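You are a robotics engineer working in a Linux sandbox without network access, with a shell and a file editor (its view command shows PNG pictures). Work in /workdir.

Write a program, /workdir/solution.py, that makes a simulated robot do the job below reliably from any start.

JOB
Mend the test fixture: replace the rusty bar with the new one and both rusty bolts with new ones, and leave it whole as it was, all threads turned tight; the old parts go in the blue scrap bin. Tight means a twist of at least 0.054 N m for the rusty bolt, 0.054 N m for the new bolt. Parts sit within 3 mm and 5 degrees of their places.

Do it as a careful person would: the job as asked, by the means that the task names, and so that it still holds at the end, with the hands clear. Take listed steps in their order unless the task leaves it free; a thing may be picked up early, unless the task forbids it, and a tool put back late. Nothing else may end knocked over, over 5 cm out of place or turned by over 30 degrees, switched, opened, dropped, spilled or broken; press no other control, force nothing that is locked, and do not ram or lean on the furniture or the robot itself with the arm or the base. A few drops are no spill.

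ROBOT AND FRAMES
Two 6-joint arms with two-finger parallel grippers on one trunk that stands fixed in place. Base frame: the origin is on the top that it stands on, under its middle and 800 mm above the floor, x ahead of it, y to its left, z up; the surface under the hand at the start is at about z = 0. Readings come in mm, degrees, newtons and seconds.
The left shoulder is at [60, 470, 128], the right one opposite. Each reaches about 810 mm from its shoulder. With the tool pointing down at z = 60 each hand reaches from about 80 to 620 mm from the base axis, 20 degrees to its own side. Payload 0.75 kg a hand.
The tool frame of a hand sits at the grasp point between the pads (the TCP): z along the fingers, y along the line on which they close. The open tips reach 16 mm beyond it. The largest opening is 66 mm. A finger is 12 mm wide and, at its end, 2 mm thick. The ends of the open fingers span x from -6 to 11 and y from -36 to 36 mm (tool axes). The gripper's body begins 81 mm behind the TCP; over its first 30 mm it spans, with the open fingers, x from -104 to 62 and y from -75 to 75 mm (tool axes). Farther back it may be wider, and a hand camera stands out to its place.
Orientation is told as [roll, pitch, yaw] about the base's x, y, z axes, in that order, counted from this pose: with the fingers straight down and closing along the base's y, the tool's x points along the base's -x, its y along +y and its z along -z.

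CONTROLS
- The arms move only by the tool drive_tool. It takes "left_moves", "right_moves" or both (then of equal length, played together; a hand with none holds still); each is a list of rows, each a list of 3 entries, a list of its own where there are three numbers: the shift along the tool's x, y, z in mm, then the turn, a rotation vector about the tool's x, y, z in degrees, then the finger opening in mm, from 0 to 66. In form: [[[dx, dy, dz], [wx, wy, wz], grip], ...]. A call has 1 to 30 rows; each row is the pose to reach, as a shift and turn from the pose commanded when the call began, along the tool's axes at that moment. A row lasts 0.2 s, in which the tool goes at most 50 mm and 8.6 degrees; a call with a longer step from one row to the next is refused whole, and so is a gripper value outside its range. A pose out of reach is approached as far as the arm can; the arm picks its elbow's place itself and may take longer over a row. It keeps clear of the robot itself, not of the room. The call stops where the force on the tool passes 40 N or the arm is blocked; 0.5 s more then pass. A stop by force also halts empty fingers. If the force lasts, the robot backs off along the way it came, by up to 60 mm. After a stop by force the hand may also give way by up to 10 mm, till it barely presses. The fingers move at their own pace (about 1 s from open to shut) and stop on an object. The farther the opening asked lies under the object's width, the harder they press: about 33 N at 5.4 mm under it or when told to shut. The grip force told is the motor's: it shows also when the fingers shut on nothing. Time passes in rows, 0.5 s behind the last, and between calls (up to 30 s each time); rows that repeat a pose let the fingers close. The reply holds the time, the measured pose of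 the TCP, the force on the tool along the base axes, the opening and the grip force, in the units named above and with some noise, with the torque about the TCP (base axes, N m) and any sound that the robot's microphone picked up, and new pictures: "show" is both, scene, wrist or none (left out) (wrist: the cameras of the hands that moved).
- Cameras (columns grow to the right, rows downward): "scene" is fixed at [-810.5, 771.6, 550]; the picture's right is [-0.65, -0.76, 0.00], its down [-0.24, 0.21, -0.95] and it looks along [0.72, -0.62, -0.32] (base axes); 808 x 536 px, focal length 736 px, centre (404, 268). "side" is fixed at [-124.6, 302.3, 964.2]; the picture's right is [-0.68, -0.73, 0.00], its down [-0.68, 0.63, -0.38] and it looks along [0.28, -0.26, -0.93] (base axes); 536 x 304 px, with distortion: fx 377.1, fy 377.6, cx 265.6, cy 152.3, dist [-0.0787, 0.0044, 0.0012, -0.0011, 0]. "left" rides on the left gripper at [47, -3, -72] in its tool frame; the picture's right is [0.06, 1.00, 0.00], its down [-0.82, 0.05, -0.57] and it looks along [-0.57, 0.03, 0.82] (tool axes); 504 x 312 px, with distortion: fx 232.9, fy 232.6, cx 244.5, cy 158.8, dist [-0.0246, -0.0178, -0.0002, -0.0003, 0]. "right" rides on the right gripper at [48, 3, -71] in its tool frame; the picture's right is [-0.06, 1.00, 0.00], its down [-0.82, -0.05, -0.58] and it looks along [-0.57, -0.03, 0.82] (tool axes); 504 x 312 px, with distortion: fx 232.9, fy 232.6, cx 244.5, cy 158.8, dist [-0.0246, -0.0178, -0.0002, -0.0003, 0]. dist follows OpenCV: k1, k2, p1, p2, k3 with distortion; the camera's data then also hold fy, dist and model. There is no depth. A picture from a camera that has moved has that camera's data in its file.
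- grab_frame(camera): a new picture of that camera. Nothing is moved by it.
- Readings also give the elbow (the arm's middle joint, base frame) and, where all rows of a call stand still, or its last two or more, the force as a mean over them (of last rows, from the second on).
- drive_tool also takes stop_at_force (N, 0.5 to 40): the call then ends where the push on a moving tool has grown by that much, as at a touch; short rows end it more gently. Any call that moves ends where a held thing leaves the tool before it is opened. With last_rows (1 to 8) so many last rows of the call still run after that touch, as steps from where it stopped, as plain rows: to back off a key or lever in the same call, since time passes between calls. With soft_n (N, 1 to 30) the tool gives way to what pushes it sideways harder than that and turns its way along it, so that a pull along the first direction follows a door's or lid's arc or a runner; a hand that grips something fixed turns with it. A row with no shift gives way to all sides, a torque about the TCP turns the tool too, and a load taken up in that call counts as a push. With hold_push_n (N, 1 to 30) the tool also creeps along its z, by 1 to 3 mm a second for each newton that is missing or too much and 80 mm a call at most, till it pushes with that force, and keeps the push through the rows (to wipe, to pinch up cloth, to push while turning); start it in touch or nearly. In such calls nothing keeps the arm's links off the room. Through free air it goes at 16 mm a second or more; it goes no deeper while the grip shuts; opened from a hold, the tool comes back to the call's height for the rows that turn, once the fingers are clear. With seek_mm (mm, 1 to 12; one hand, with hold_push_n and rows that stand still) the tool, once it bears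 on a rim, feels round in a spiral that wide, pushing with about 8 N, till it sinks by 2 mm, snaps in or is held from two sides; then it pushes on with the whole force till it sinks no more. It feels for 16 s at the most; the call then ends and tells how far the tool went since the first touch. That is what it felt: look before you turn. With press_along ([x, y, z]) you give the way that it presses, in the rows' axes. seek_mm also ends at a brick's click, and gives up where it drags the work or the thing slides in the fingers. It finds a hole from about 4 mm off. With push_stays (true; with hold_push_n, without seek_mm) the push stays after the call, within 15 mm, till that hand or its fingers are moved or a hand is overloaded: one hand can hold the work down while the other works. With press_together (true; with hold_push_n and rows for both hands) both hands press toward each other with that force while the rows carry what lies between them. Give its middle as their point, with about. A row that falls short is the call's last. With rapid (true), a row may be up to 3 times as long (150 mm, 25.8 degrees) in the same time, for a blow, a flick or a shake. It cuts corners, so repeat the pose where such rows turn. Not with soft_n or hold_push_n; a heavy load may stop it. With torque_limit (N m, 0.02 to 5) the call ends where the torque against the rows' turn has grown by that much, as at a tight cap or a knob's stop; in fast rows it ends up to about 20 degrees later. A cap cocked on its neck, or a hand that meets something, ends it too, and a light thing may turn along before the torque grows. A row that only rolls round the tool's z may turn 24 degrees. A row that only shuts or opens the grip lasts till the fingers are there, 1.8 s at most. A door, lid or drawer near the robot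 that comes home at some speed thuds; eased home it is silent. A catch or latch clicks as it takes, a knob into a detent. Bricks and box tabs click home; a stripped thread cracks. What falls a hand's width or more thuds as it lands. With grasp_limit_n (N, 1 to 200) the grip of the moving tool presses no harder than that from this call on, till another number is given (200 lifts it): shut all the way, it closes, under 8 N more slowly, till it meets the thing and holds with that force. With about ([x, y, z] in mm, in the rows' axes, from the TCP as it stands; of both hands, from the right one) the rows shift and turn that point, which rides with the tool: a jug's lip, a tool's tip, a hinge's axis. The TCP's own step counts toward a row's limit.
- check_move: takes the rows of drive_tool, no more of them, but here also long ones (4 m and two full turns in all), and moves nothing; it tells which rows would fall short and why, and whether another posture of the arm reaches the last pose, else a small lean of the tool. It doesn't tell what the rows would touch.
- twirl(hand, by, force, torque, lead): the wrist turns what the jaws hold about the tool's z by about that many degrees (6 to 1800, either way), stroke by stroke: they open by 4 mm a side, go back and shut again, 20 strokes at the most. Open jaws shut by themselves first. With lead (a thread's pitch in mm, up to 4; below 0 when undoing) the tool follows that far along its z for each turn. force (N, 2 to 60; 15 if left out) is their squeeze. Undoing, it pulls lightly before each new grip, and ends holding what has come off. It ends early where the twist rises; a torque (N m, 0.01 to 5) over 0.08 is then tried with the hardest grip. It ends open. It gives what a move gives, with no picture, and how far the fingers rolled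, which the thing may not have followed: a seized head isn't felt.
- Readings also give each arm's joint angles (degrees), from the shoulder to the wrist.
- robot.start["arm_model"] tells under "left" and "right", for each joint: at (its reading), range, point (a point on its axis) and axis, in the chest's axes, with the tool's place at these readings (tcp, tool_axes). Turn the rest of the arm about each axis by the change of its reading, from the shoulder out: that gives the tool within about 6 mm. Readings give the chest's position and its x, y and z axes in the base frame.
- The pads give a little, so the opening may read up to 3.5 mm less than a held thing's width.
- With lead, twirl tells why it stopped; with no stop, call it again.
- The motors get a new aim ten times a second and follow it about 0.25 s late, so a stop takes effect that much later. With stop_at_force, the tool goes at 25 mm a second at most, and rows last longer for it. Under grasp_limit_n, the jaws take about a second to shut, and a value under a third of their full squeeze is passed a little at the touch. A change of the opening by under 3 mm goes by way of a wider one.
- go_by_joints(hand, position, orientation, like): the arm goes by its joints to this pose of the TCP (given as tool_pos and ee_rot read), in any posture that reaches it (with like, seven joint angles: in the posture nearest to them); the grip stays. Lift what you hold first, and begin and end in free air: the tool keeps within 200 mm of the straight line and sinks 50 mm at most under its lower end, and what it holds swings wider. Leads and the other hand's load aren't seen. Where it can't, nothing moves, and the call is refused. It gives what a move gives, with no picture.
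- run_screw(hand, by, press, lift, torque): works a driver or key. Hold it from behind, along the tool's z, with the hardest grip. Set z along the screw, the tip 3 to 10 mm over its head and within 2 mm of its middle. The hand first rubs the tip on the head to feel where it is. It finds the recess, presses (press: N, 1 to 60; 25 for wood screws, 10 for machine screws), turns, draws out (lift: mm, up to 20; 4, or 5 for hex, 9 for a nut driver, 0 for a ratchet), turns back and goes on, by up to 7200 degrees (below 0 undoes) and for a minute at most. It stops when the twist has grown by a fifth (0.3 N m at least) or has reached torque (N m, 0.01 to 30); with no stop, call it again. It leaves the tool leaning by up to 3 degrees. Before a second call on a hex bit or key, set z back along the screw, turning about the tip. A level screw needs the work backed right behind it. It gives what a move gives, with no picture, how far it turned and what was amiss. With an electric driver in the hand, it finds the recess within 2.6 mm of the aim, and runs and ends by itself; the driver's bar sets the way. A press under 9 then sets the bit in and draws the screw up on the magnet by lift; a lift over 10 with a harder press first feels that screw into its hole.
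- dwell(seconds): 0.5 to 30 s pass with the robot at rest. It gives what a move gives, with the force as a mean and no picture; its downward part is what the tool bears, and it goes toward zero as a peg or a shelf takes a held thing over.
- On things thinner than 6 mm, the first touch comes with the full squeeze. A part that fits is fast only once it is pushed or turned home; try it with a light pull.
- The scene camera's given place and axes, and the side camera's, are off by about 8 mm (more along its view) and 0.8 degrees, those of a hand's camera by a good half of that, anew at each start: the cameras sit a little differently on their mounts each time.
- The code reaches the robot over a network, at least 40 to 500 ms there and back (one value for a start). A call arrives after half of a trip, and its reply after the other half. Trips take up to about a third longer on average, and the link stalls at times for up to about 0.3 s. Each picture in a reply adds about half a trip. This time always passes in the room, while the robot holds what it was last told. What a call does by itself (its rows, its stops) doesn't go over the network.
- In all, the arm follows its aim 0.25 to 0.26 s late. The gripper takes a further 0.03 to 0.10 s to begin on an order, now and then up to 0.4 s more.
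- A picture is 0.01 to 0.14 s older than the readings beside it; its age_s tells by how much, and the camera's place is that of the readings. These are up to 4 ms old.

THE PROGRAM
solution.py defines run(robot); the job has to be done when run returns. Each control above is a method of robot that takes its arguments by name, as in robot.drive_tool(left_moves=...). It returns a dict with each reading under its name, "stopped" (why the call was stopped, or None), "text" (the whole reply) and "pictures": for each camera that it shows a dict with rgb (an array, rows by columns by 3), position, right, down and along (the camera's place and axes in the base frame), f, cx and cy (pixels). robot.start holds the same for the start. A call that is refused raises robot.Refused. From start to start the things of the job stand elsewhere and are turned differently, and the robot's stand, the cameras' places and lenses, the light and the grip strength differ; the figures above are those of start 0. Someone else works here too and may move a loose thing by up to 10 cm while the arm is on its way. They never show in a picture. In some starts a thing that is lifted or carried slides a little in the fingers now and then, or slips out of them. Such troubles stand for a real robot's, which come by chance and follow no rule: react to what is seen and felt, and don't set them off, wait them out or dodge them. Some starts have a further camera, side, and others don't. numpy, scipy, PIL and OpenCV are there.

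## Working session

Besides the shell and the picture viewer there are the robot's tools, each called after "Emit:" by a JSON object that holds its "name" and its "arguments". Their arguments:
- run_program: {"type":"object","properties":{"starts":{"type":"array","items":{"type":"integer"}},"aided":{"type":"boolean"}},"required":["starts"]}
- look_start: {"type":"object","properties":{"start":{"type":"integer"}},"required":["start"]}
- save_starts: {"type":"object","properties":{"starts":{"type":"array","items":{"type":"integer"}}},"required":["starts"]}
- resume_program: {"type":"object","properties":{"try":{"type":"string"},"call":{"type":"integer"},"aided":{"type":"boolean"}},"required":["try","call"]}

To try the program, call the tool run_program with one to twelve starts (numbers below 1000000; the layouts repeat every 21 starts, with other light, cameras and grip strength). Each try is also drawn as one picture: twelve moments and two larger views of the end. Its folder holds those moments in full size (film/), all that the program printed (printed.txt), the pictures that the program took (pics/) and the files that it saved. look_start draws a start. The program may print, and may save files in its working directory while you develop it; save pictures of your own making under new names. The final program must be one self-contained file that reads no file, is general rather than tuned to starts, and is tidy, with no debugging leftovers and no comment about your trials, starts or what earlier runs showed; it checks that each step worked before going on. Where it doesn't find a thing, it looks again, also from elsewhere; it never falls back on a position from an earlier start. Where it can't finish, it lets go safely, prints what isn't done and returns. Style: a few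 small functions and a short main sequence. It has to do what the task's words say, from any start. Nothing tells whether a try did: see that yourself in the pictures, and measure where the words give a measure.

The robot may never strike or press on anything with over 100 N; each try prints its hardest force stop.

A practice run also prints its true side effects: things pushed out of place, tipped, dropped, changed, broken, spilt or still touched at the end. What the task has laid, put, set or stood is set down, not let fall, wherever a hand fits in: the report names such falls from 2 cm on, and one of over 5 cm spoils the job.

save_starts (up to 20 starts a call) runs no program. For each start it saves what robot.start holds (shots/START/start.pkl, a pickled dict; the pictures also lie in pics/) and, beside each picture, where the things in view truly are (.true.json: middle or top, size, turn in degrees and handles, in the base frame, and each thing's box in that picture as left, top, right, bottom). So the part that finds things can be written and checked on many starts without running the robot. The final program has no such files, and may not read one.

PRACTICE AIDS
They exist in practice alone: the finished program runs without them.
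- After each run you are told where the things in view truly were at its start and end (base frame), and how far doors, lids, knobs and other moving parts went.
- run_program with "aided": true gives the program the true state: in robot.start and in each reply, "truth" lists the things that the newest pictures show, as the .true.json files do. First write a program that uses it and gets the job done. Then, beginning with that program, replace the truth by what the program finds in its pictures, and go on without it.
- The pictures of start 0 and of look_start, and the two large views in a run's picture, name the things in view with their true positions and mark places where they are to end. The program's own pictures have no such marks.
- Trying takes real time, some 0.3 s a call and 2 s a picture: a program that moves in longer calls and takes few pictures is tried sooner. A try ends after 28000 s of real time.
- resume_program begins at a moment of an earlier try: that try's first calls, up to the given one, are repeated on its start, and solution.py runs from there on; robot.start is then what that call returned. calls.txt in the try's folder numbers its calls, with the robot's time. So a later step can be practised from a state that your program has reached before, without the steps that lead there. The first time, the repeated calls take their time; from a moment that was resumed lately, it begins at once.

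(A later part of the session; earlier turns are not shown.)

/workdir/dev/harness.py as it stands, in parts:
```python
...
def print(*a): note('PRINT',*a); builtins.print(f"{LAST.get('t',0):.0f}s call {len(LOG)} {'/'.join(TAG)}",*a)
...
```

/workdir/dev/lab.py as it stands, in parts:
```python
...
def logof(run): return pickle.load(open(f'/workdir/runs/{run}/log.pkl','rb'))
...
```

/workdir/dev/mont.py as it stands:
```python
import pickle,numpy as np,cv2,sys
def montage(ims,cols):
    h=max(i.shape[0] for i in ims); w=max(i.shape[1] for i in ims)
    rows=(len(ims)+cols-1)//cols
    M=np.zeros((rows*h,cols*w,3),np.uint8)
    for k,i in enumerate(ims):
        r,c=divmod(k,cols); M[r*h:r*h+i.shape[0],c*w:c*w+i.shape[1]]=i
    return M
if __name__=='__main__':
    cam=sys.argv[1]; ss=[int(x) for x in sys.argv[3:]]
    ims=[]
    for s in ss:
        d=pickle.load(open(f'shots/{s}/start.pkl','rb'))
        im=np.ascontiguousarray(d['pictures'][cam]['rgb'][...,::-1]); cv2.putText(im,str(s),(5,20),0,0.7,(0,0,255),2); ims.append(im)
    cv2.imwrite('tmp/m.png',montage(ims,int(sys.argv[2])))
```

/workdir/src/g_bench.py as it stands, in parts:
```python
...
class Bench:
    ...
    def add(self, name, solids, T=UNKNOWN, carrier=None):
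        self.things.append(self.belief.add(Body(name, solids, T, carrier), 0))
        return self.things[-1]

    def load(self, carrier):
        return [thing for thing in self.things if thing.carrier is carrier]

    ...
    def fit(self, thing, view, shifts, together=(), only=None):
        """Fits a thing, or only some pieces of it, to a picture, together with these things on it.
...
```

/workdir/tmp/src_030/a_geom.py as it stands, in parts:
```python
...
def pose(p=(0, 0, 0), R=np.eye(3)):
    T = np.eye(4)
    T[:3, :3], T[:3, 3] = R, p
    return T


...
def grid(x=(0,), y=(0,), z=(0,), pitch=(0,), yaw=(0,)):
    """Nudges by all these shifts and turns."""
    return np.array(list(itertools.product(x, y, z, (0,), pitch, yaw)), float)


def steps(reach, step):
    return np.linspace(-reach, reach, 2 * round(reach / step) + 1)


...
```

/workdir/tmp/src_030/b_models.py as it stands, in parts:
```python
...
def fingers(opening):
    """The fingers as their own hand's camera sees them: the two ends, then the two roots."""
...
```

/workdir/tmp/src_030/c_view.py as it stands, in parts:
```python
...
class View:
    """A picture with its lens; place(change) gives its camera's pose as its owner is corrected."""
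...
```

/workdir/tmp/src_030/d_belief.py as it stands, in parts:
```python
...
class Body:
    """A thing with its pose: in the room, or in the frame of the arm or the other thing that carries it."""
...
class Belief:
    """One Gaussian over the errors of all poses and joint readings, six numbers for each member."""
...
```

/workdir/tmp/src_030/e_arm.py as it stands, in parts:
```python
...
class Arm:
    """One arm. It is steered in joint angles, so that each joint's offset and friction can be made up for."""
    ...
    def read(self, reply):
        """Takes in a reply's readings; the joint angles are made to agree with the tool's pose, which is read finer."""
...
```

View /workdir/tmp/m.png

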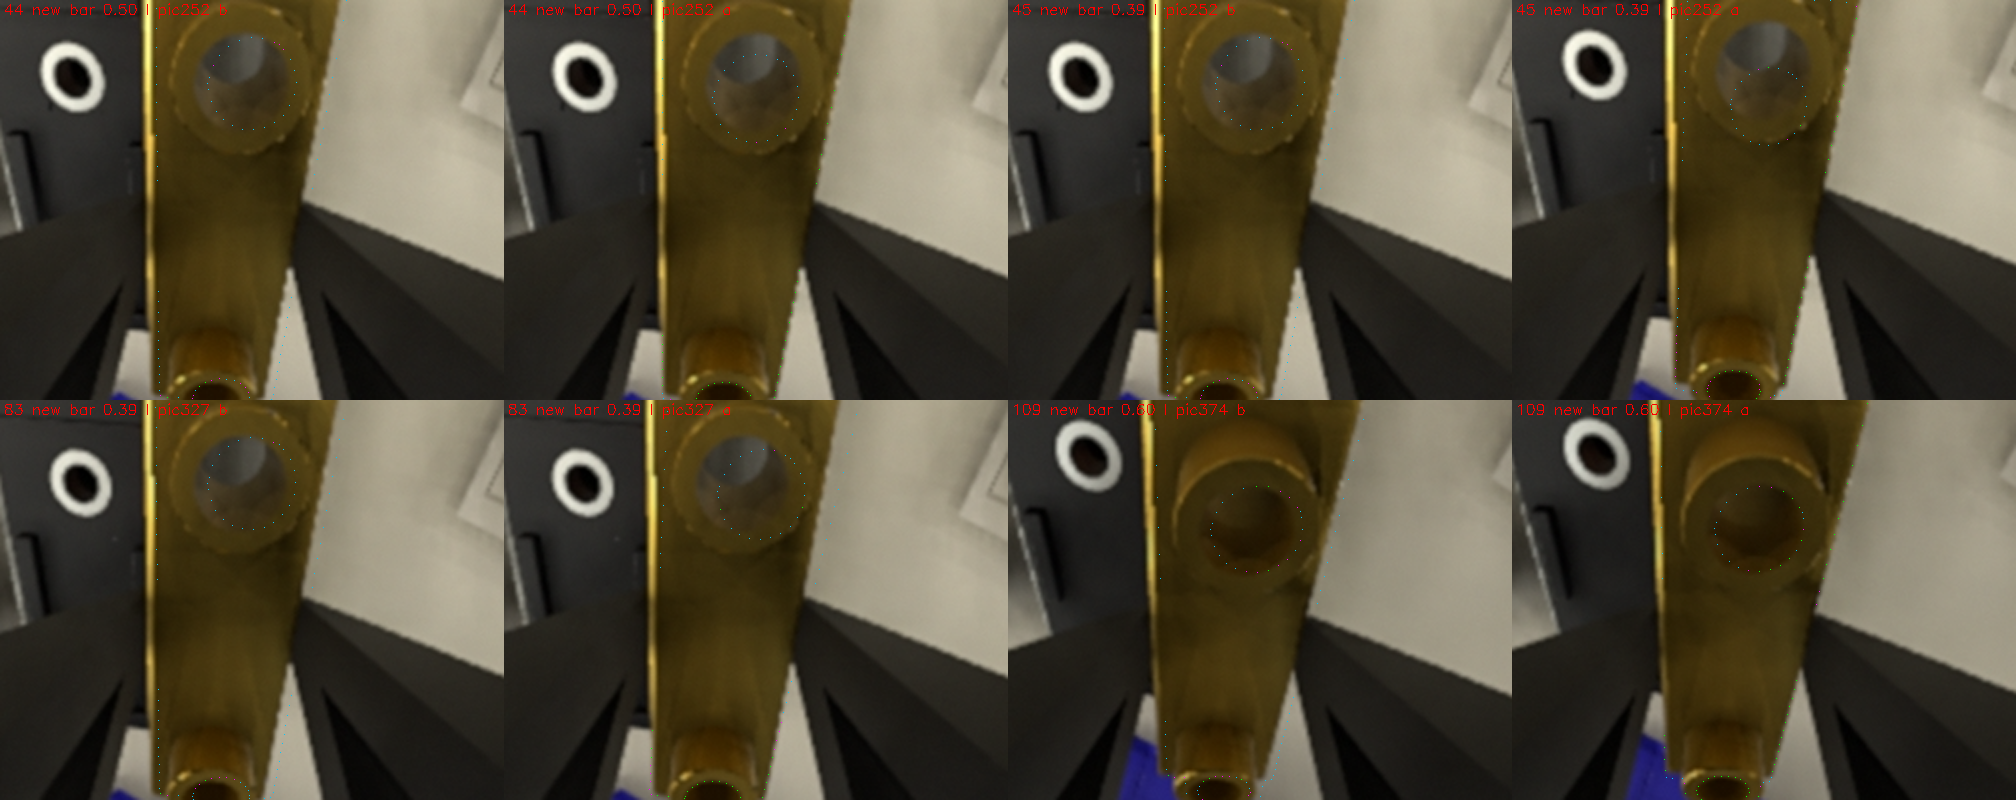

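```bash
cd /workdir/dev; grep -h "fingers\| rel \[" ../runs/031_start102/out.txt | cut -c1-150 | head -30; cat > t71.py <<'E'
import glob,re,sys,numpy as np
for f in sorted(glob.glob('/workdir/runs/'+sys.argv[1]+'/out.txt')):
    t=open(f).read()
    ys=[(m[0][:5],m[1],m[2]) for m in re.findall(r'fit\d+ (\w+ \w+) (\d\.\d\d)/\d+/[\d.]+ d .* rel \[ *\S+ +(\S+) +\S+ *\] -?[\d.]+(?: T.*)?$',t,re.M)]
    fing=re.findall(r'poor\d+ fingers (\S+)',t)
    print(f[14:-8],fing,' '.join(f'{a[0]}{b}:{c}' for a,b,c in ys[:9]))
E
python t71.py '0[23]*' | tail -42; python - <<'E'
import pickle
F=pickle.load(open('/workdir/runs/031_start102/fits.pkl','rb'))
print([(k,f['name'],round(f['share'],2),f['n'],round(f['surprise'],1)) for k,f in enumerate(F) if f['name']=='fingers'])
E
python fv.py 031_start102 2 1 0,10 b
```

```text
  18.6   11     poor0 fingers 0.43/62/3.1
 229.3   94     fit27 rusty bolt 0.78/22/0.9 d [-0.2 -0.1  0.2] at [ 241.6 -198.2  194.4] 89 0.8 rel [ 4.  -0.2 13.3] -0.5
 418.6  179     fit31 rusty bolt 0.64/22/1.0 d [-0.1  0.9  1. ] at [ 243.4 -197.9  192.8] 90 0.8 rel [ 2.7 -0.1 13.3] -0.1
 457.3  198     fit35 rusty bar 0.71/103/0.5 d [ 0.  -0.   0.1] at [ 243.1 -201.7  194.6] 0 0.5 rel [4.4 0.  9.5] 0.1
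 534.2  232     fit41 new bar 0.88/85/4.4 d [-1.6 -1.5 -1.3] at [ 81.5 200.9  53.6] -8 1.2 rel [ 5.2 26.3 19.8] 6.6
 580.0  253 PRINT Trouble: the new bar is not seen in the fingers.
 637.0  281 PRINT Trouble: the new bar is not seen in the fingers.
 738.7  328 PRINT Trouble: the new bar is not seen in the fingers.
 841.0  375     fit109 new bar 0.60/102/4.8 d [-1.4  0.3  1.1] at [162.8  56.2  95.3] -2 9.7 rel [ 3.8 -1.3 13.2] 10.7
 869.3  389     fit112 new bar 0.72/135/1.3 d [ 0.3 -0.3 -2.1] at [124.4  37.4  64.6] 0 1.2 rel [ 0.3  1.5 64.6] [ 0.2 -1.2  0. ]
 878.9  392     fit114 new bar 0.69/135/3.9 d [-0.1 -2.8  1.3] at [124.3  35.1  61.9] -0 1.4 rel [ 0.3 -0.1 61.9] [-0.8 -1.1  0. ]
 905.6  405     fit117 new bolt 0.61/36/3.0 d [-0.9  0.3 -0.1] at [182.6 180.8  72.4] 4 0.9 rel [ 4.6 -0.9 10.1] 25.4
 912.8  409     fit118 new bolt 0.78/31/3.8 d [-0.4 -0.3 -0.2] at [123.6   7.9 129.5] -29 1.2 rel [ 4.9 -1.3 10.1] 24.2
 912.8  409     fit120 new bar 0.89/52/0.1 d [0.1 0.  0. ] at [124.5  35.9  63. ] -0 0.0 rel [ 0.1 -0.  63. ] [ 0.  -0.  -0.1]
 915.5  411     fit121 new bolt 0.87/35/1.8 d [-0.1  0.1 -0.3] at [123.6   6.7 121.5] -30 0.7 rel [ 5.  -1.5  9.8] 25.1
 915.5  411     fit123 new bar 0.88/45/0.2 d [-0.  0.  0.] at [124.4  35.8  63. ] -0 0.0 rel [ 0.1 -0.1 63. ] [ 0. -0. -0.]
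 955.3  431     fit126 new bolt 0.83/38/4.0 d [-1.2  0.7  0.9] at [ 93.  331.   72.3] -2 0.9 rel [ 2.6 -1.2 10.7] 25.1
 966.9  435     fit127 new bolt 0.80/34/1.2 d [-0.1 -0.3 -0.1] at [125.2  65.4 130.3] -150 0.6 rel [ 2.9 -1.2 10.7] 24.8
 966.9  435     fit129 new bar 0.79/61/0.2 d [-0. -0. -0.] at [123.8  37.1  63. ] 0 0.0 rel [-0.1  0.  63. ] [ 0.  -0.  -0.1]
 969.8  437     fit130 new bolt 0.84/37/1.0 d [-0.  -0.  -0.3] at [123.8  65.1 121.8] -150 0.4 rel [ 3.1 -1.3 10.5] 24.6
 969.8  437     fit132 new bar 0.77/64/1.0 d [ 0.2 -0.  -0. ] at [124.4  37.2  63. ] 0 0.0 rel [ 0.1  0.1 63. ] [ 0.  -0.   0.2]
024_start51 [] r0.75:-0.1 r0.78:-0.2 r0.79:0.1 n0.78:-0.1 n0.55:0.1 n0.92:0.1 n0.90:0.1 n0.72:-0.1 n0.83:-0.
024_start53 [] r0.85:0. r0.65:0.1 r0.73:0.1 n0.89:-0.1 n0.89:-0.1 n0.80:0. n0.85:-0.1 n0.80:0. n0.86:-0.
025_start45 [] r0.89:0.1 r0.94:-0.1 r0.81:0.1 n0.79:-0.1 n0.88:-0.1 n0.65:-0.1 n0.76:-0.2 n0.75:-0. n0.86:0.1
025_start52 [] r0.79:-0.1 r0.68:-0.1
025_start56 [] r0.71:0.1 r0.82:-0.1 r0.74:-0. n0.84:-0.1 n0.94:-0. n0.68:-0. n0.79:0. n0.79:0.1 n0.90:0.2
025_start57 [] r0.79:-0.1 r0.80:-0.1 r0.68:-0. n0.85:-0.1 n0.77:-0.1 n0.78:-0.1 n0.74:-0.1
025_start58 [] r0.80:-0.2 r0.85:-0.1 r0.73:0.1 n0.72:-0.3 n0.81:0.1 n0.68:0.1 n0.77:0.1 n0.85:-0. n0.64:-0.
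025_start59 [] r0.83:-0. r0.62:0.1 r0.75:0.1 n0.85:-0.2 n0.89:-0.1 n0.79:-0. n0.82:0. n0.81:0. n0.83:0.
025_start60 [] r0.90:-0.2 r0.88:-0.2 r0.84:0.
025_start61 [] r0.94:0.1 r0.83:-0. r0.81:0. n0.79:-0.1 n0.82:0.1 n0.90:0.1 n0.89:0.1 n0.76:-0.1 n0.94:-0.1
025_start62 [] r0.76:-0.2 r0.56:-0. r0.75:-0. n0.65:-0.2 n0.59:0. n0.89:0.1 n0.90:0.1 n0.85:-0. n0.86:0.
025_start68 [] r0.83:0. r0.62:-0.1 r0.71:0. n0.77:-0.1 n0.80:0.1 n0.84:0.1 n0.75:0.1 n0.85:0.2 n0.86:0.2
025_start70 [] r0.88:0. r0.84:-0.2 r0.63:0. n0.76:-0.2 n0.83:-0.1 n0.88:-0.1 n0.89:-0.1 n0.68:0.1 n0.90:0.1
025_start76 [] r0.78:-0.1 r0.80:-0.1 r0.76:0.1 n0.86:-0. n0.77:0.1 n0.76:0.1 n0.80:0.1 n0.83:0. n0.87:-0.
026_start68 [] r0.83:0. r0.62:-0.1 r0.71:0. n0.77:-0.1 n0.80:0.1 n0.84:0.1 n0.75:0.1 n0.85:0.2 n0.86:0.2
027_start52 [] r0.88:-0. r0.89:0.
027_start57 [] r0.85:-0.1 r0.67:-0.2 r0.69:0. n0.79:-0.1 n0.90:-0.1 n0.84:0.1 n0.62:0. n0.69:-0. n0.91:0.1
027_start60 [] r0.94:-0.2 r0.83:0. r0.85:0. n0.80:28. n0.81:-0.1 n0.75:0. n0.78:-0.2 n0.86:-0.1 n0.86:-0.1
027_start68 [] r0.88:-0. r0.94:-0.2 r0.67:-0.1 n0.86:-0.1 n0.88:0.2 n0.81:0.2 n0.92:0.2 n0.80:-0.1 n0.75:-0.1
028_start52 [] r0.56:0. r0.89:0. r0.80:-0. n0.84:-0.1 n0.93:0.1 n0.85:0. n0.92:0. n0.78:-0. n0.94:-0.
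028_start63 [] r0.90:0.1 r0.83:0. r0.71:0.1
028_start64 [] r0.69:-0.1 r0.73:-0.1 r0.74:-0.
028_start65 [] r0.94:-0. r0.89:-0.2 r0.75:0. n0.81:-0.2 n0.82:0.1 n0.74:0.1 n0.90:0.1 n0.86:0.1 n0.85:0.
028_start66 [] r0.89:-0. r0.89:-0. r0.81:0.2 n0.56:-0.1 n0.73:-0.5 n0.95:0. n0.89:0.1 n0.91:0.1 n0.90:0.1
028_start67 [] r0.84:-0.1 r0.94:-0. r0.79:-0. n0.84:-0.2 n0.94:0.2 n0.82:0.2 n0.85:0.2 n0.77:0.2 n0.88:0.2
029_start0 [] r0.71:-0.1 r0.64:-0.2 r0.84:0. r0.85:0.1 r0.87:-28.1 r0.81:-0. r0.73:0. n0.65:0. n0.53:-6.1
029_start1 [] r0.88:-0.3 r0.89:-0.2 r0.85:0.1 r0.92:0.1 r0.84:-28.1 r0.75:-0.2 r0.72:-0.2 r0.75:-0.2 r0.75:-0.1
029_start2 [] r0.84:-0. r0.88:-0.1 r0.84:-0. n0.82:-0. n0.76:-0.2 n0.70:28.1 n0.81:-0.2 n0.85:-0.1
029_start5 [] r0.84:-0.2 r0.79:-0.2 r0.89:0. r0.84:0. r0.88:-0. r0.79:0. n0.62:-0.2 n0.56:-0.1 n0.64:-0.1
030_start12 [] n0.63:-0.3 n0.83:-0.1 n0.82:-0. n0.78:-0.1 n0.56:6.
030_start8 [] n0.69:-0.2 n0.78:-0.1 n0.85:-0.1 n0.84:-0.1 n0.54:28.1 n0.72:-0.1
030_start9 [] n0.64:-0.1 n0.64:-0.1
031_start100 [] r0.77:-0.4 r0.71:-0.3 r0.68:-0. n0.77:-0.1 n0.77:0.1 n0.88:0.2 n0.87:0.2 n0.84:0. n0.87:0.
031_start101 [] r0.88:0. r0.72:-0.1 r0.73:0. n0.86:-0.2 n0.87:-0.3 n0.72:0. n0.76:0.1 n0.75:0.1 n0.80:-0.1
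031_start102 ['0.43/62/3.1'] r0.78:-0.2 r0.64:-0.1 r0.71:0. n0.88:26.3 n0.60:-1.3 n0.61:-0.9 n0.78:-1.3 n0.87:-1.5 n0.83:-1.2
031_start104 [] r0.94:-0.1 r0.90:-0.2 r0.67:-0.1 n0.66:-0.2 n0.65:0. n0.85:0. n0.92:0. n0.88:0. n0.86:0.
031_start105 [] r0.89:0.1 r0.94:0.1 r0.77:0.1 n0.66:-0.2 n0.85:-0. n0.79:0. n0.79:0. n0.94:0. n0.84:0.
031_start106 [] r0.94:-0. r0.94:-0.1 r0.73:0. n0.74:-0.3 n0.75:-0.1 n0.95:-0. n0.93:-0.1 n0.72:-0.1 n0.94:-0.
031_start107 [] r0.88:-0.1 r0.84:-0.2 r0.84:-0. n0.77:-0.3 n0.74:-0. n0.68:0.2 n0.64:0.2 n0.88:-0.1 n0.81:-0.1
031_start108 [] r0.75:-0.4 r0.84:-0.2 r0.82:0.1 n0.65:-0.2 n0.84:-0.1 n0.90:-0.1 n0.90:-0.1 n0.79:0. n0.82:-0.
031_start109 [] r0.94:0. r0.82:-0. r0.67:-0.1 n0.60:-0.3 n0.93:-0.1 n0.74:0. n0.78:0. n0.88:0.1 n0.89:0.1
031_start110 [] r0.94:-0.1 r0.83:-0.1 r0.81:0. n0.81:-0.2 n0.84:0.1 n0.77:0.1 n0.86:0.1 n0.68:0.2 n0.87:0.2
[(0, 'fingers', np.float64(0.43), np.int64(62), np.float64(3.1)), (12, 'fingers', np.float64(0.95), np.int64(62), np.float64(3.0))]
```

View /workdir/tmp/m.png

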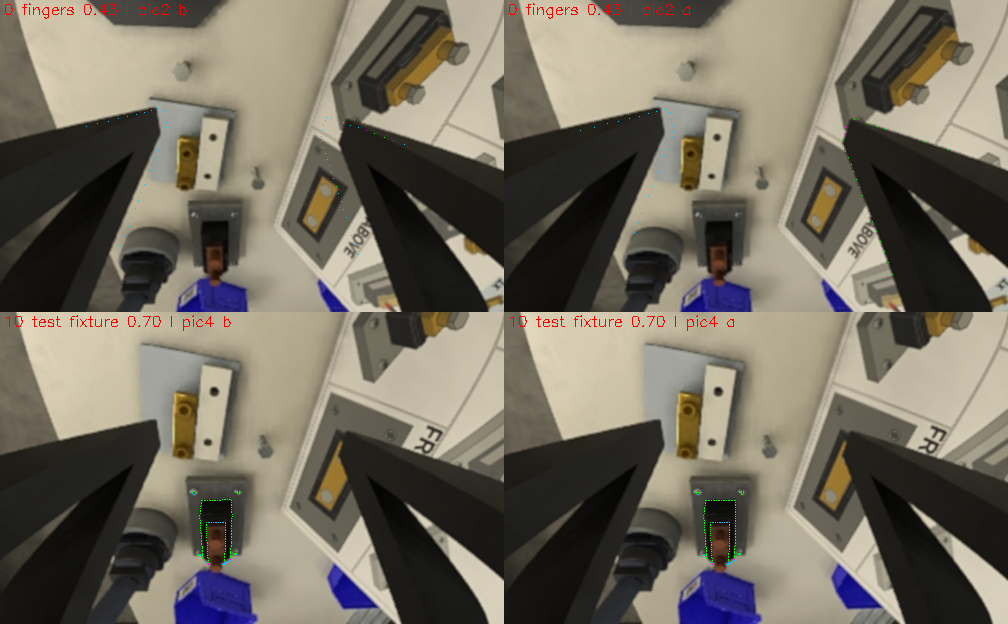

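```bash
cd /workdir/dev; cat lab.py | head -40; cat > t72.py <<'E'
from lab import *
import glob,sys,time
seen=set()
for f in sorted(glob.glob('/workdir/runs/0[23]*/log.pkl'))[::-1]:
    run=f.split('/')[3]; n=run.split('_')[1]
    if n in seen: continue
    try: st,L=logof(run)
    except Exception: continue
    if len(L)<22: continue
    seen.add(n); out=run
    for side in ('left','right'):
        pics=[o['pictures'][side] for nm,tag,k,o in L[:24] if nm=='grab_frame' and side in o['pictures']][:5]
        B=Belief(); A=Arm(SimpleNamespace(start=st),side,B); A.white=np.array([180,175,160.])
        view=View(pics[0],A,None); view.rgb=np.max([p['rgb'] for p in pics],0).astype(np.float32); view.clear=np.ones_like(view.clear)
        c=view.rgb.reshape(-1,3); A.white=np.median(c[c[:,1]>np.percentile(c[:,1],60)],0)
        parts=fingers(66); ends=B.add(Body('fingers',parts[:2],np.eye(4),A),[4,4,4,.5,.5,.5])
        for sh in (grid(steps(13,1),steps(13,1),steps(8,4)),grid(steps(16,1),steps(14,1),steps(16,4))):
            r=B.fit(ends,view,parts[:2],parts[2:],sh); out+=f' | {r.share:.2f} {r.pose[:3,3].round(1)}'
    print(out)
E
time python t72.py
```

```text
import sys,pickle,json,glob,time,os
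sys.path.insert(0,'/workdir/dev')
from mont import montage
for _f in sorted(glob.glob('/workdir/src/*.py')): exec(compile(open(_f).read(),_f,'exec'))
np.set_printoptions(suppress=True,linewidth=170,precision=2)
_g,_N,_V=pickle.load(open('/workdir/tmp/finger.pkl','rb'))
def tool(x,y,z,yaw,pitch=0): return pose((x,y,z),rot((0,0,yaw))@rot((0,pitch,0))@DOWN_POSE)
def shot(n): return pickle.load(open(f'/workdir/shots/{n}/start.pkl','rb'))
class Fake:
    def __init__(s,start): s.start=start; s.pic=None
    def grab_frame(s,camera): return {'pictures':{camera:s.pic}}
def arms(n):
    B=Belief(); rb=Fake(shot(n)); A={h:Arm(rb,h,B) for h in('left','right')}
    for h in A: A[h].mount=nudge(_N[h],_V[(n,h)])
    return B,A
def views(run,A):
    st,L=pickle.load(open(f'/workdir/runs/{run}/log.pkl','rb')); last=st; out=[]
    for name,tag,k,o in L:
        if 'right_tool_pos' in o: last=o
        for h in A:
            if h in (o.get('pictures') or {}):
                A[h].read(last); A[h].robot.pic=o['pictures'][h]; v=A[h].look(); v.tag=tag; v.side=h; v.truth=o.get('truth'); v.q=A[h].q; v.opening=A[h].opening; out.append(v)
    return out
def tpose(v): return v.owner.fk(v.q+v.owner.offsets)[0]
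def draw(view,o=None,Z=2,box=None,text=''):
    x0,y0,x1,y1=box or (0,0,view.rgb.shape[1],view.rgb.shape[0])
    im=cv2.resize(np.ascontiguousarray(view.rgb[y0:y1,x0:x1,::-1]).astype(np.uint8),None,fx=Z,fy=Z,interpolation=cv2.INTER_CUBIC)
    for oo in ([] if o is None else o if isinstance(o,list) else [o]):
      for u,w,sh,seen in zip(oo.u,oo.weight,((oo.edge-oo.u)*oo.normal).sum(1),oo.seen):
        if seen: cv2.circle(im,tuple(int(a) for a in np.clip((u-[x0,y0]+.5)*Z,-1e4,1e4)),1 if Z>2 else 0,(0,255,0) if w>.25 and abs(sh)<.9 else (255,0,255) if w>.25 else (255,200,0),-1)
    cv2.putText(im,text,(3,14),0,.5,(0,0,255),1)
    return im
def outline(thing,v,among=()): return Outline(thing.solids,v,inv(thing.pose)@v.camera,among=among).snap(2)
def coarse(thing,v,R=9,among=()):
    cam=lambda x,C=v.camera:inv(nudge(thing.pose,x))@C
    o=Outline(thing.solids,v,cam(np.zeros(6)),among=among)
    xs=[np.r_[a,b,0,0,0,c] for a in np.arange(-R,R+.1,1.5) for b in np.arange(-R,R+.1,1.5) for c in ((-3,0,3) if R>9 else (0,))]
    return xs[o.match(np.stack([v.pixels(o.X,cam(x)) for x in xs],1)).argmax()]
def show(ims,cols): cv2.imwrite('/workdir/tmp/m.png',montage(ims,cols))
def truth(s,name):
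031_start110 | 0.95 [-1.5  1.8  1.8] | 0.95 [-1.5  1.8  1.8] | 0.95 [-2.6  0.9 -0.3] | 0.95 [-2.6  0.9 -0.3]
031_start109 | 0.95 [ 3.1  3.2 -7.6] | 0.95 [ 3.1  3.2 -7.6] | 0.93 [ 5.1  2.4 -0.8] | 0.93 [ 5.1  2.4 -0.8]
031_start108 | 0.92 [ 5.2 -2.8 -5.7] | 0.92 [ 5.2 -2.8 -5.7] | 0.95 [-7.  -4.2  3.8] | 0.95 [-7.  -4.2  3.8]
031_start107 | 0.93 [-3.3 -1.2  2.5] | 0.93 [-3.3 -1.2  2.5] | 0.95 [-1.  -2.8  3. ] | 0.95 [-1.  -2.8  3. ]
031_start106 | 0.95 [-3.  -0.   4.4] | 0.95 [-3.  -0.   4.4] | 0.94 [4.4 1.5 2.8] | 0.94 [4.4 1.5 2.8]
031_start105 | 0.95 [-1.2 -0.6 -7.4] | 0.95 [-1.2 -0.6 -7.4] | 0.94 [ 4.3  2.5 -1.2] | 0.94 [ 4.3  2.5 -1.2]
031_start104 | 0.95 [-5.4 -2.9  9.8] | 0.95 [-5.4 -2.9  9.8] | 0.95 [ 6.4  0.1 -7.3] | 0.95 [ 6.4  0.1 -7.3]
031_start102 | 0.62 [  5.2   1.1 -10.7] | 0.95 [  6.    1.9 -13.2] | 0.95 [ 5.9 -4.  -9.3] | 0.95 [ 5.9 -4.  -9.3]
031_start101 | 0.93 [-6.2 -6.7  1.5] | 0.93 [-6.2 -6.7  1.5] | 0.95 [ 4.8  1.6 -6.3] | 0.95 [ 4.8  1.6 -6.3]
031_start100 | 0.94 [0.5 0.4 5.4] | 0.94 [0.5 0.4 5.4] | 0.93 [-4.6 -1.1  1.3] | 0.93 [-4.6 -1.1  1.3]
030_start9 | 0.95 [-1.1 -2.5 -0.1] | 0.95 [-1.1 -2.5 -0.1] | 0.95 [-4.5  4.7  4.5] | 0.95 [-4.5  4.7  4.5]
030_start8 | 0.92 [-2.4 -2.3  4.9] | 0.92 [-2.4 -2.3  4.9] | 0.95 [-5.8 -2.2  2.3] | 0.95 [-5.8 -2.2  2.3]
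030_start12 | 0.93 [-1.7  2.4 -4.7] | 0.93 [-1.7  2.4 -4.7] | 0.95 [ 4.6 -3.5 -7.2] | 0.95 [ 4.6 -3.5 -7.2]
029_start5 | 0.92 [-1.5  0.2 -7.7] | 0.92 [-1.5  0.2 -7.7] | 0.93 [-6.8 -1.  -0.3] | 0.93 [-6.8 -1.  -0.3]
029_start2 | 0.95 [-3.2  3.6  0. ] | 0.95 [-3.2  3.6  0. ] | 0.95 [ 3.6  0.7 -5.2] | 0.95 [ 3.6  0.7 -5.2]
029_start1 | 0.95 [-4.2 -2.6 -2.9] | 0.95 [-4.2 -2.6 -2.9] | 0.95 [-2.6 -4.   3. ] | 0.95 [-2.6 -4.   3. ]
029_start0 | 0.95 [ 2.1  1.7 -4.1] | 0.95 [ 2.1  1.7 -4.1] | 0.94 [ 3.  -5.   3.9] | 0.94 [ 3.  -5.   3.9]
028_start67 | 0.95 [-0.6  1.7  3.2] | 0.95 [-0.6  1.7  3.2] | 0.95 [3.2 0.  0.9] | 0.95 [3.2 0.  0.9]
028_start66 | 0.95 [-4.3  0.3 -1.4] | 0.95 [-4.3  0.3 -1.4] | 0.61 [-0.2 -0.6 -9. ] | 0.93 [  0.5  -1.4 -11. ]
028_start65 | 0.95 [-3.6  0.5  8. ] | 0.95 [-3.6  0.5  8. ] | 0.95 [ 6.   0.3 -4.4] | 0.95 [ 6.   0.3 -4.4]
028_start64 | 0.95 [-0.6 -2.6  1.4] | 0.95 [-0.6 -2.6  1.4] | 0.95 [ 4.6 -3.2 -4.6] | 0.95 [ 4.6 -3.2 -4.6]
028_start63 | 0.95 [-5.   2.  -1.7] | 0.95 [-5.   2.  -1.7] | 0.95 [ 2.6  1.6 -0.1] | 0.95 [ 2.6  1.6 -0.1]
028_start52 | 0.95 [-4.3 -0.8  1.6] | 0.95 [-4.3 -0.8  1.6] | 0.95 [-1.8  3.5 -3.1] | 0.95 [-1.8  3.5 -3.1]
027_start68 | 0.95 [-2.7  0.8  0.8] | 0.95 [-2.7  0.8  0.8] | 0.94 [ 7.1 -0.5 -2.5] | 0.94 [ 7.1 -0.5 -2.5]
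027_start60 | 0.95 [-2.3 -0.6 -2.4] | 0.95 [-2.3 -0.6 -2.4] | 0.95 [-0.2 -0.3 -0.6] | 0.95 [-0.2 -0.3 -0.6]
027_start57 | 0.94 [-1.4 -1.9  6.6] | 0.94 [-1.4 -1.9  6.6] | 0.93 [ 0.2  2.  -2.1] | 0.93 [ 0.2  2.  -2.1]
025_start76 | 0.92 [ 4.8 -5.1 -1. ] | 0.92 [ 4.8 -5.1 -1. ] | 0.95 [ 0.4 -3.9 -2. ] | 0.95 [ 0.4 -3.9 -2. ]
025_start70 | 0.95 [-1.5 -0.8 -3.8] | 0.95 [-1.5 -0.8 -3.8] | 0.92 [ 5.3 -0.8 -1.9] | 0.92 [ 5.3 -0.8 -1.9]
025_start62 | 0.95 [-5.   0.2 12.1] | 0.95 [-5.   0.2 12.1] | 0.93 [ 0.3  0.2 -0.5] | 0.93 [ 0.3  0.2 -0.5]
025_start61 | 0.95 [-1.9 -2.3  2.4] | 0.95 [-1.9 -2.3  2.4] | 0.94 [-1.   2.4  7.2] | 0.94 [-1.   2.4  7.2]
025_start59 | 0.95 [-4.3 -3.  -1.5] | 0.95 [-4.3 -3.  -1.5] | 0.41 [ 0.4 -0.9 -3.5] | 0.95 [  3.6  -2.9 -10.8]
025_start58 | 0.94 [-1.1  3.2 10. ] | 0.94 [-1.1  3.2 10. ] | 0.95 [-6.  -0.7  2. ] | 0.95 [-6.  -0.7  2. ]
025_start56 | 0.95 [-5.  -2.3  6.4] | 0.95 [-5.  -2.3  6.4] | 0.95 [ 5.7  0.9 -7.8] | 0.95 [ 5.7  0.9 -7.8]
025_start45 | 0.95 [-5.6  0.4  7.5] | 0.95 [-5.6  0.4  7.5] | 0.95 [-3.9 -0.2  0.8] | 0.95 [-3.9 -0.2  0.8]
024_start53 | 0.95 [-5.7 -7.3  2.1] | 0.95 [-5.7 -7.3  2.1] | 0.94 [3.4 3.7 0.6] | 0.94 [3.4 3.7 0.6]
024_start51 | 0.95 [ 0.8  0.4 -0.7] | 0.95 [ 0.8  0.4 -0.7] | 0.95 [-9.7  0.6 12.9] | 0.95 [-9.7  0.6 12.9]
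024_start50 | 0.95 [-2.7 -4.9 -3. ] | 0.95 [-2.7 -4.9 -3. ] | 0.93 [-0.   2.1  1.2] | 0.93 [-0.   2.1  1.2]
024_start49 | 0.95 [-2.5 -8.4 -0.4] | 0.95 [-2.5 -8.4 -0.4] | 0.95 [ 0.1 -3.8 -4.3] | 0.95 [ 0.1 -3.8 -4.3]
024_start47 | 0.93 [-4.4  1.8  1.5] | 0.93 [-4.4  1.8  1.5] | 0.93 [ 2.7  0.9 -5.7] | 0.93 [ 2.7  0.9 -5.7]
024_start44 | 0.95 [-3.9  0.4  0.4] | 0.95 [-3.9  0.4  0.4] | 0.93 [-1.2  1.9  0.6] | 0.93 [-1.2  1.9  0.6]
024_start43 | 0.92 [-1.3  1.2  8. ] | 0.92 [-1.3  1.2  8. ] | 0.95 [-1.3  2.2  2.7] | 0.95 [-1.3  2.2  2.7]
024_start42 | 0.95 [-1.  -2.4  2.2] | 0.95 [-1.  -2.4  2.2] | 0.95 [ 2.2 -1.6 -6.5] | 0.95 [ 2.2 -1.6 -6.5]
023_start55 | 0.93 [ 4.1 -1.1 -3.6] | 0.93 [ 4.1 -1.1 -3.6] | 0.95 [ 1.4 -3.5  1.5] | 0.95 [ 1.4 -3.5  1.5]
023_start33 | 0.85 [ 10.1   1.5 -12.6] | 0.92 [ 10.1   1.5 -12.7] | 0.93 [ 2.7 -2.5  0.2] | 0.93 [ 2.7 -2.5  0.2]
023_start27 | 0.95 [-2.3 -3.3  2.2] | 0.95 [-2.3 -3.3  2.2] | 0.94 [ 3.9  3.8 -1.2] | 0.94 [ 3.9  3.8 -1.2]
023_start25 | 0.94 [ 7.9 -4.9 -3.2] | 0.94 [ 7.9 -4.9 -3.2] | 0.95 [-3.3  5.4  8.7] | 0.95 [-3.3  5.4  8.7]
021_start37 | 0.95 [-0.2 -2.6 -6.2] | 0.95 [-0.2 -2.6 -6.2] | 0.93 [-0.1  1.7  2.9] | 0.93 [-0.1  1.7  2.9]
real	1m31.822s
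user	1m28.579s
sys	0m2.818s
```

```bash
cd /workdir/dev; python - <<'E'
import pickle,numpy as np
np.set_printoptions(suppress=True,precision=1,linewidth=200)
s,L=pickle.load(open('/workdir/runs/031_start104/log.pkl','rb'))
for i in list(range(411,434))+[None]+list(range(543,578)):
    if i is None: print(); continue
    n,tag,k,o=L[i]
    if n=='drive_tool' and 'right_moves' in k:
        r=k['right_moves']; print(i,tag.split('/')[-1],len(r),np.array(r[-2 if len(r)>1 else 0][0]),np.array(r[-1][0]),r[-1][2],'|',o['right_tool_pos'],o['right_contact_force'],o['right_opening'],np.array(o['right_joint angles'])[[0,1,3,4,5,6]],(o['stopped'] or '')[-70:-50])
E
```

```text
411 stroke 9 [0. 0. 0.] [0. 0. 0.] 0.0 | [115.6, 3.9, 93.6] [-0.3, -2.6, 2.4] 16.5 [83.3 26.6 78.2  0.1 75.4 73.5] e grew by the amount
412 screw 1 [ 0. -0.  0.] [ 0. -0.  0.] 30.0 | [119.1, 5.3, 93.6] [-0.1, 4.4, 1.3] 30.5 [82.9 26.6 78.2  0.1 74.9 73.1] 
413 screw 4 [ -1.4   4.9 -41.1] [ -1.2   4.1 -32.5] 30.0 | [122.4, 7.3, 123.2] [-0.8, -2.8, -1.9] 30.5 [82.5 24.6 75.6  0.1 77.8 72.7] 
414 gauge 5 [ -0.8   3.  -55.5] [ -0.8   2.8 -46.8] 40.0 | [122.9, 8.4, 171.7] [-0.5, 0.4, -0.4] 40.4 [82.5 22.5 69.7  0.1 84.  72.7] 
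415 gauge 16 [-3.5 -3.5  7.9] [-3.8 -4.2  3. ] 40.0 | [125.6, 5.4, 168.0] [0.2, -0.7, -0.3] 40.4 [ 82.2  23.7  68.5  -0.1  86.4 -11.2] 
416 gauge 5 [ 0.9  4.  48.7] [ 0.4  2.8 40.3] 40.0 | [123.5, 6.5, 124.9] [-1.1, -1.2, -1.3] 40.4 [ 82.4  25.2  74.4  -0.1  79.5 -10.9] 
418 gauge 5 [-34.2  -0.7  12. ] [-33.7  -1.9   4.9] 0.0 | [122.8, 39.4, 120.9] [-0.2, 2.2, 0.2] 0.2 [ 82.9  32.3  63.2   0.1  83.3 -10. ] 
419 gauge 6 [ 1.9  1.7 40.6] [ 0.5  0.3 30.5] 0.0 | [121.5, 39.7, 89.9] [-0.5, -3.1, -2.5] 0.2 [ 83.   33.2  67.8   0.3  77.7 -10. ] 
420 gauge 4 [ 3.5  0.5 10.1] [ 1.6  0.3 -0.2] 0.0 | [121.3, 38.3, 88.1] [0.0, 1.4, -2.0] 0.2 [ 83.   33.4  67.8   0.2  78.  -10. ] 
421 gauge 5 [-1.9 -1.1 12.5] [-1.6 -0.4  4.3] 0.0 | [121.3, 39.1, 84.6] [-1.2, -5.4, -3.5] 0.2 [ 83.   33.9  67.6   0.3  77.9 -10. ] 
422 gauge 5 [ 1.7  0.2 13.9] [ 0.1 -0.   3.5] 0.0 | [121.3, 41.0, 84.1] [0.2, 3.4, 0.0] 0.2 [ 83.   34.1  67.4   0.3  77.6 -10. ] 
423 gauge 5 [ -1.1  -0.8 -50.9] [ -0.6   0.2 -40.4] 0.0 | [122.4, 39.9, 124.4] [1.2, 9.5, 2.2] 0.2 [ 82.9  32.   63.1   0.3  83.4 -10.1] 
424 gauge 4 [28.7  0.3 -7. ] [28.2  1.   0.3] 0.0 | [123.2, 10.4, 126.1] [-0.2, -1.9, -0.1] 0.2 [ 82.4  25.5  73.6   0.4  79.4 -10.6] 
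425 gauge 4 [ 1.   1.  14.8] [0.1 0.4 6.6] 0.0 | [122.8, 10.7, 116.6] [-1.6, -4.2, -2.2] 0.2 [ 82.5  26.6  73.7   0.2  79.2 -10.4] 
426 gauge 5 [ 0.8  1.4 11.3] [-0.1  0.2  3. ] 0.0 | [122.5, 11.6, 114.3] [0.4, 1.4, -0.9] 0.2 [ 82.5  26.7  73.9   0.4  78.6 -10.6] 
427 gauge 5 [ 1.   0.7 10.6] [ 0.  -0.   2.3] 0.0 | [121.3, 13.0, 111.9] [0.3, -0.1, -1.9] 0.2 [ 82.6  26.9  74.1   0.3  78.  -10.4] 
428 gauge 5 [ 0.8 -0.7  2.8] [-0.  -0.   1.6] 0.0 | [122.6, 12.4, 110.3] [-0.3, 0.1, -1.0] 0.2 [ 82.5  26.9  74.4   0.3  77.7 -10.6] 
429 gauge 5 [ 1.2  0.1 10.7] [ 0.1 -0.   2.4] 0.0 | [122.8, 13.4, 108.3] [1.4, 4.6, 1.1] 0.2 [ 82.5  27.1  74.4   0.3  77.4 -10.6] 
430 gauge 5 [ 0.2  0.9 -4. ] [ 0. -0.  2.] 0.0 | [122.5, 12.0, 107.2] [0.3, -4.5, -1.8] 0.2 [ 82.5  27.   74.9   0.3  77.2 -10.5] 
431 gauge 4 [ -1.    0.  -24.9] [ -0.2   0.1 -16.5] 0.0 | [121.6, 12.7, 122.6] [0.7, 2.7, 0.2] 0.2 [ 82.6  26.6  72.4   0.3  80.2 -10.7] 
432 gauge 1 [0. 0. 0.] [0. 0. 0.] 30.0 | [121.6, 13.1, 122.6] [0.6, 2.4, 0.8] 30.1 [ 82.6  26.6  72.4   0.3  80.1 -10.7] 
433 wrench 6 [ 2.  -1.7 31.8] [ 0.5 -1.  23.5] 30.0 | [123.1, 12.4, 99.5] [-0.5, -5.5, -0.9] 30.1 [82.4 27.3 75.8  0.3 75.8  1.8] 

543 screw 1 [0. 0. 0.] [0. 0. 0.] 30.0 | [120.0, 60.4, 96.0] [-1.0, 2.0, 1.7] 30.5 [83.3 38.9 56.6  0.7 84.4 75.1] 
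544 screw 4 [ -0.3   3.1 -39.5] [ -0.2   2.  -28.8] 30.0 | [120.6, 63.7, 122.8] [1.9, 9.9, 2.2] 30.5 [83.3 38.  53.   0.6 87.4 75.1] 
545 gauge 5 [ -0.8   4.8 -38.4] [ -0.4   3.6 -44.7] 40.0 | [120.6, 66.0, 163.7] [2.0, 12.9, 3.8] 40.1 [83.3 38.1 45.1  0.6 94.1 75.2] 
546 gauge 16 [-4.1 -3.9  7.1] [-4.4 -4.9  0.3] 40.0 | [125.4, 61.5, 161.4] [1.5, 13.1, 3.4] 40.1 [82.8 39.8 42.5  0.3 97.6 -9.8] 
547 gauge 5 [ 1.   4.2 31. ] [ 0.3  2.6 37.7] 40.0 | [121.8, 61.4, 126.8] [-0.8, -4.7, -3.3] 40.1 [83.2 38.7 51.   0.3 90.1 -9.4] 
549 gauge 4 [26.9 -1.1  0.4] [25.6 -0.6  5.9] 0.0 | [126.4, 35.1, 121.4] [-1.1, -5.5, -2.9] 0.0 [ 82.3  32.2  63.4   0.6  84.3 -10.2] 
550 gauge 6 [ 2.1  2.1 40.6] [ 0.   1.  30.5] 0.0 | [123.2, 36.2, 90.2] [0.6, 4.4, -1.8] 0.0 [82.6 33.4 67.4  0.6 79.1 -9.8] 
551 gauge 4 [1.7 1.2 2.1] [-0.6 -0.1 -0.7] 0.0 | [123.2, 35.3, 90.4] [0.6, -4.7, -3.5] 0.0 [82.7 33.4 67.3  0.6 79.4 -9.8] 
552 gauge 4 [ 2.4  1.4 11.4] [-0.6  0.1  1. ] 0.0 | [122.8, 35.5, 89.7] [-1.0, -4.5, -3.7] 0.0 [ 82.7  33.3  67.5   0.6  79.1 -10. ] 
553 gauge 5 [ 4.1  1.6 14. ] [1.6 0.4 3.3] 0.0 | [122.6, 34.5, 86.0] [0.2, -1.0, -2.4] 0.0 [ 82.7  33.3  68.3   0.6  78.5 -10. ] 
554 gauge 5 [ 2.6  1.2 14.4] [ 0.  -0.   3.7] 0.0 | [122.8, 35.3, 83.1] [-0.1, 2.2, -0.9] 0.0 [ 82.7  33.5  68.5   0.6  77.9 -10. ] 
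555 gauge 5 [ 2.6  1.2 13.5] [ 0.  -0.   2.9] 0.0 | [122.6, 34.5, 81.5] [1.0, 1.5, -0.6] 0.0 [ 82.7  33.5  68.9   0.6  77.6 -10. ] 
556 gauge 5 [ 2.7  1.2 12.3] [ 0.  -0.   1.7] 0.0 | [122.7, 34.9, 81.5] [0.1, 0.4, -0.7] 0.0 [ 82.7  33.5  68.9   0.6  77.4 -10. ] 
557 gauge 5 [ -2.    1.2 -51.7] [ -0.3   0.5 -40.9] 0.0 | [123.0, 34.8, 118.1] [1.8, 9.7, 2.3] 0.0 [82.7 31.9 64.4  0.5 83.2 -9.9] 
558 gauge 4 [-29.8   0.1   5.3] [-28.4  -1.   -0.5] 0.0 | [122.0, 64.3, 121.5] [1.1, 5.2, 2.0] 0.0 [83.2 39.4 50.8  0.6 89.4 -9.5] 
559 gauge 4 [ 1.9  0.1 17.6] [ 0.2 -0.   5.9] 0.0 | [121.9, 63.6, 113.0] [-0.1, 2.5, 0.0] 0.0 [83.2 39.8 51.7  0.6 88.7 -9.5] 
560 gauge 5 [ 1.2  0.2 -1.6] [-0.  -0.1  4.1] 0.0 | [122.0, 62.6, 110.7] [-0.3, -6.6, -3.5] 0.0 [83.1 39.4 52.9  0.6 87.8 -9.6] 
561 gauge 5 [ 1.9  0.1 13.9] [ 0.  -0.   2.3] 0.0 | [122.9, 62.4, 107.5] [-0.3, -7.1, -3.1] 0.0 [83.  39.4 53.4  0.6 87.2 -9.7] 
562 gauge 5 [ 1.8  1.1 14.8] [ 0.  -0.   3.1] 0.0 | [122.8, 62.9, 106.6] [-1.4, -7.2, -2.5] 0.0 [83.  39.5 53.4  0.6 87.  -9.7] 
563 gauge 4 [-1.5  0.9 -9.3] [ -0.1   0.2 -15.1] 0.0 | [123.4, 64.6, 123.2] [0.2, 0.5, 0.5] 0.0 [83.  39.8 49.7  0.6 90.4 -9.7] 
564 gauge 1 [-0.  0.  0.] [-0.  0.  0.] 30.0 | [123.4, 64.7, 123.3] [0.5, -2.3, -0.9] 30.0 [83.  39.8 49.6  0.6 90.4 -9.7] 
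565 wrench 9 [ 1.9  3.6 17.8] [ 1.   2.4 23.5] 30.0 | [119.7, 62.5, 96.4] [0.9, 3.5, -0.9] 30.0 [ 83.4  39.3  55.7   0.5  84.7 -47.9] 
566 wrench 4 [0.4 0.3 7.5] [-0.  -0.  -0.5] 30.0 | [119.9, 62.1, 96.4] [0.8, 8.9, 0.3] 30.0 [ 83.4  39.3  55.7   0.5  84.9 -47.9] 
567 wrench 4 [-1.8 -0.4  6.4] [-0.1  0.1  0.9] 30.0 | [119.7, 63.1, 96.7] [0.9, 3.3, -1.0] 30.0 [ 83.4  39.3  55.7   0.5  84.6 -47.9] 
568 wrench 4 [ 2.5  2.4 11.5] [0.4 0.5 0.1] 30.0 | [119.4, 61.9, 96.5] [-0.7, -7.2, -2.3] 30.0 [ 83.4  39.3  55.7   0.5  85.  -47.9] 
569 wrench 1 [ 0. -0. -0.] [ 0. -0. -0.] 0.0 | [119.3, 61.9, 96.7] [0.6, 2.1, 0.7] 16.6 [ 83.4  39.3  55.6   0.5  85.  -48.2] 
570 wrench 17 [ 2.1 -6.2  6.1] [ 3.1 -4.   0.5] 0.0 | [119.7, 61.4, 96.7] [0.0, -1.8, 0.7] 16.7 [ 83.4  39.3  55.6   0.4  85.1 -46.9] e grew by the amount
571 wrench 1 [0. 0. 0.] [0. 0. 0.] 30.0 | [119.5, 61.5, 96.7] [-0.9, -1.9, -0.5] 30.6 [ 83.4  39.3  55.6   0.4  85.1 -47. ] 
572 wrench 4 [-1.6 -0.4  2.9] [-1.3 -0.5 -5.7] 30.0 | [119.1, 63.4, 96.3] [2.5, 11.0, 1.4] 30.6 [ 83.4  39.4  55.6   0.7  84.6 -47.7] 
573 wrench 4 [0.8 0.9 1.6] [-0.7 -0.8 -1.4] 30.0 | [119.1, 63.7, 96.3] [1.2, 6.4, -0.4] 30.6 [ 83.4  39.4  55.6   0.7  84.5 -47.7] 
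574 wrench 4 [ 1.8  2.  -5.4] [0.6 0.6 0.2] 30.0 | [118.9, 62.3, 103.6] [-1.5, -9.4, -2.4] 30.6 [ 83.4  38.5  55.8   0.7  84.9 -47.7] 
575 wrench 4 [-1.8 -2.1  5.2] [-0.6 -0.6  1.2] 30.0 | [119.1, 63.6, 102.6] [0.4, 0.5, 0.6] 30.6 [ 83.4  38.9  55.4   0.7  84.9 -47.7] 
576 wrench 1 [0. 0. 0.] [0. 0. 0.] 0.0 | [119.4, 64.1, 100.8] [0.6, 9.5, 1.4] 0.0 [ 83.4  38.9  55.7   0.7  84.4 -47.7] 
```

```bash
cd /workdir/dev; cat > t73.py <<'E'
import glob,re,sys,numpy as np
for f in sorted(glob.glob('/workdir/runs/'+sys.argv[1]+'/out.txt')):
    t=open(f).read(); out=[]
    for blk in t.split('> find_hole')[1:]:
        blk=re.split(r' > ',blk)[0]
        out.append(' '.join(m for m in re.findall(r'go \[ *\S+ +\S+ +(\S+) ',blk)[:-1]))
    if out: print(f[14:-8],' | '.join(out))
E
python t73.py '0[23]*' | cut -c1-130
```

```text
023_start25 2.1 0.8 | 1.3 0.5
023_start27 1. 0.8 | -0.2 -0.
023_start33 -0.3 0.1 | 0.3 1.5
023_start55 0.8 -0. | -0.2 -0.4
024_start42 -0.3 0.3 | -0.2 0.2
024_start43 0.9 -0.3 | -0.1 0.3
024_start44 -0.4 0. | 1.8 2.
024_start47 -1.5 1.1 | 0.2 0.5
024_start49 0.2 -0.6 | 2. 0.7
024_start50 -2.3 -3.4 | 1.4 0.9
024_start51 0.4 0. | -0.8 -0.8
024_start53 -0.6 0.5 | -1.6 -1.8
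025_start45 -0.2 -0.8 | -1.2 -1.9
025_start56 1.7 -0.5 | -1.2 -0.5
025_start57 -0.1 -0.9
025_start58 1.6 2.2 | -0.9 0.4
025_start59 -0.2 0.2 | 0.5 2.
025_start61 0.7 0.9 | -1. -0.3
025_start62 0.8 1. | -0.4 -0.4
025_start68 -0.5 1.2 | 1.1 0.8
025_start70 0.5 0.1 | 0.2 -0.1
025_start76 1. 0.4 | 0.1 -0.5
026_start68 -0.5 1.2 | 1.1 0.8
027_start57 -0. 0.4 | -0.1 -0.9
027_start60 0.5 1.2 | 7.5 -1.9 0.1 -0.
027_start68 -0. 1.1 | 0.2 0.5
028_start52 0.8 0.5 | 0.5 1.4
028_start65 3.1 1.3 0.2 2. | -0.4 -0.6
028_start66 2.7 0.6 -0. -0.4 | 0.5 0.5
028_start67 0.1 2.5 | -0.9 -1.2
031_start100 0.4 0.5 | 1.3 0.1
031_start101 0.4 0.6 | -0.3 -0.2
031_start102 0.5 1.3 | 0. 0.9
031_start104 0.1 1.1 | 1.1 2.3
031_start105 -1.8 -0.4 | 1.6 1.4
031_start106 -0.1 -0.1 | 6.1 -2.1 -0. 0.5
031_start107 2.4 19.8 | 0.9 1.8
031_start108 0.8 2.4 | 0.2 0.6
031_start109 0.9 1.3 | -0.9 -0.8
031_start110 -0.7 0.9 | -0.8 -0.4
```

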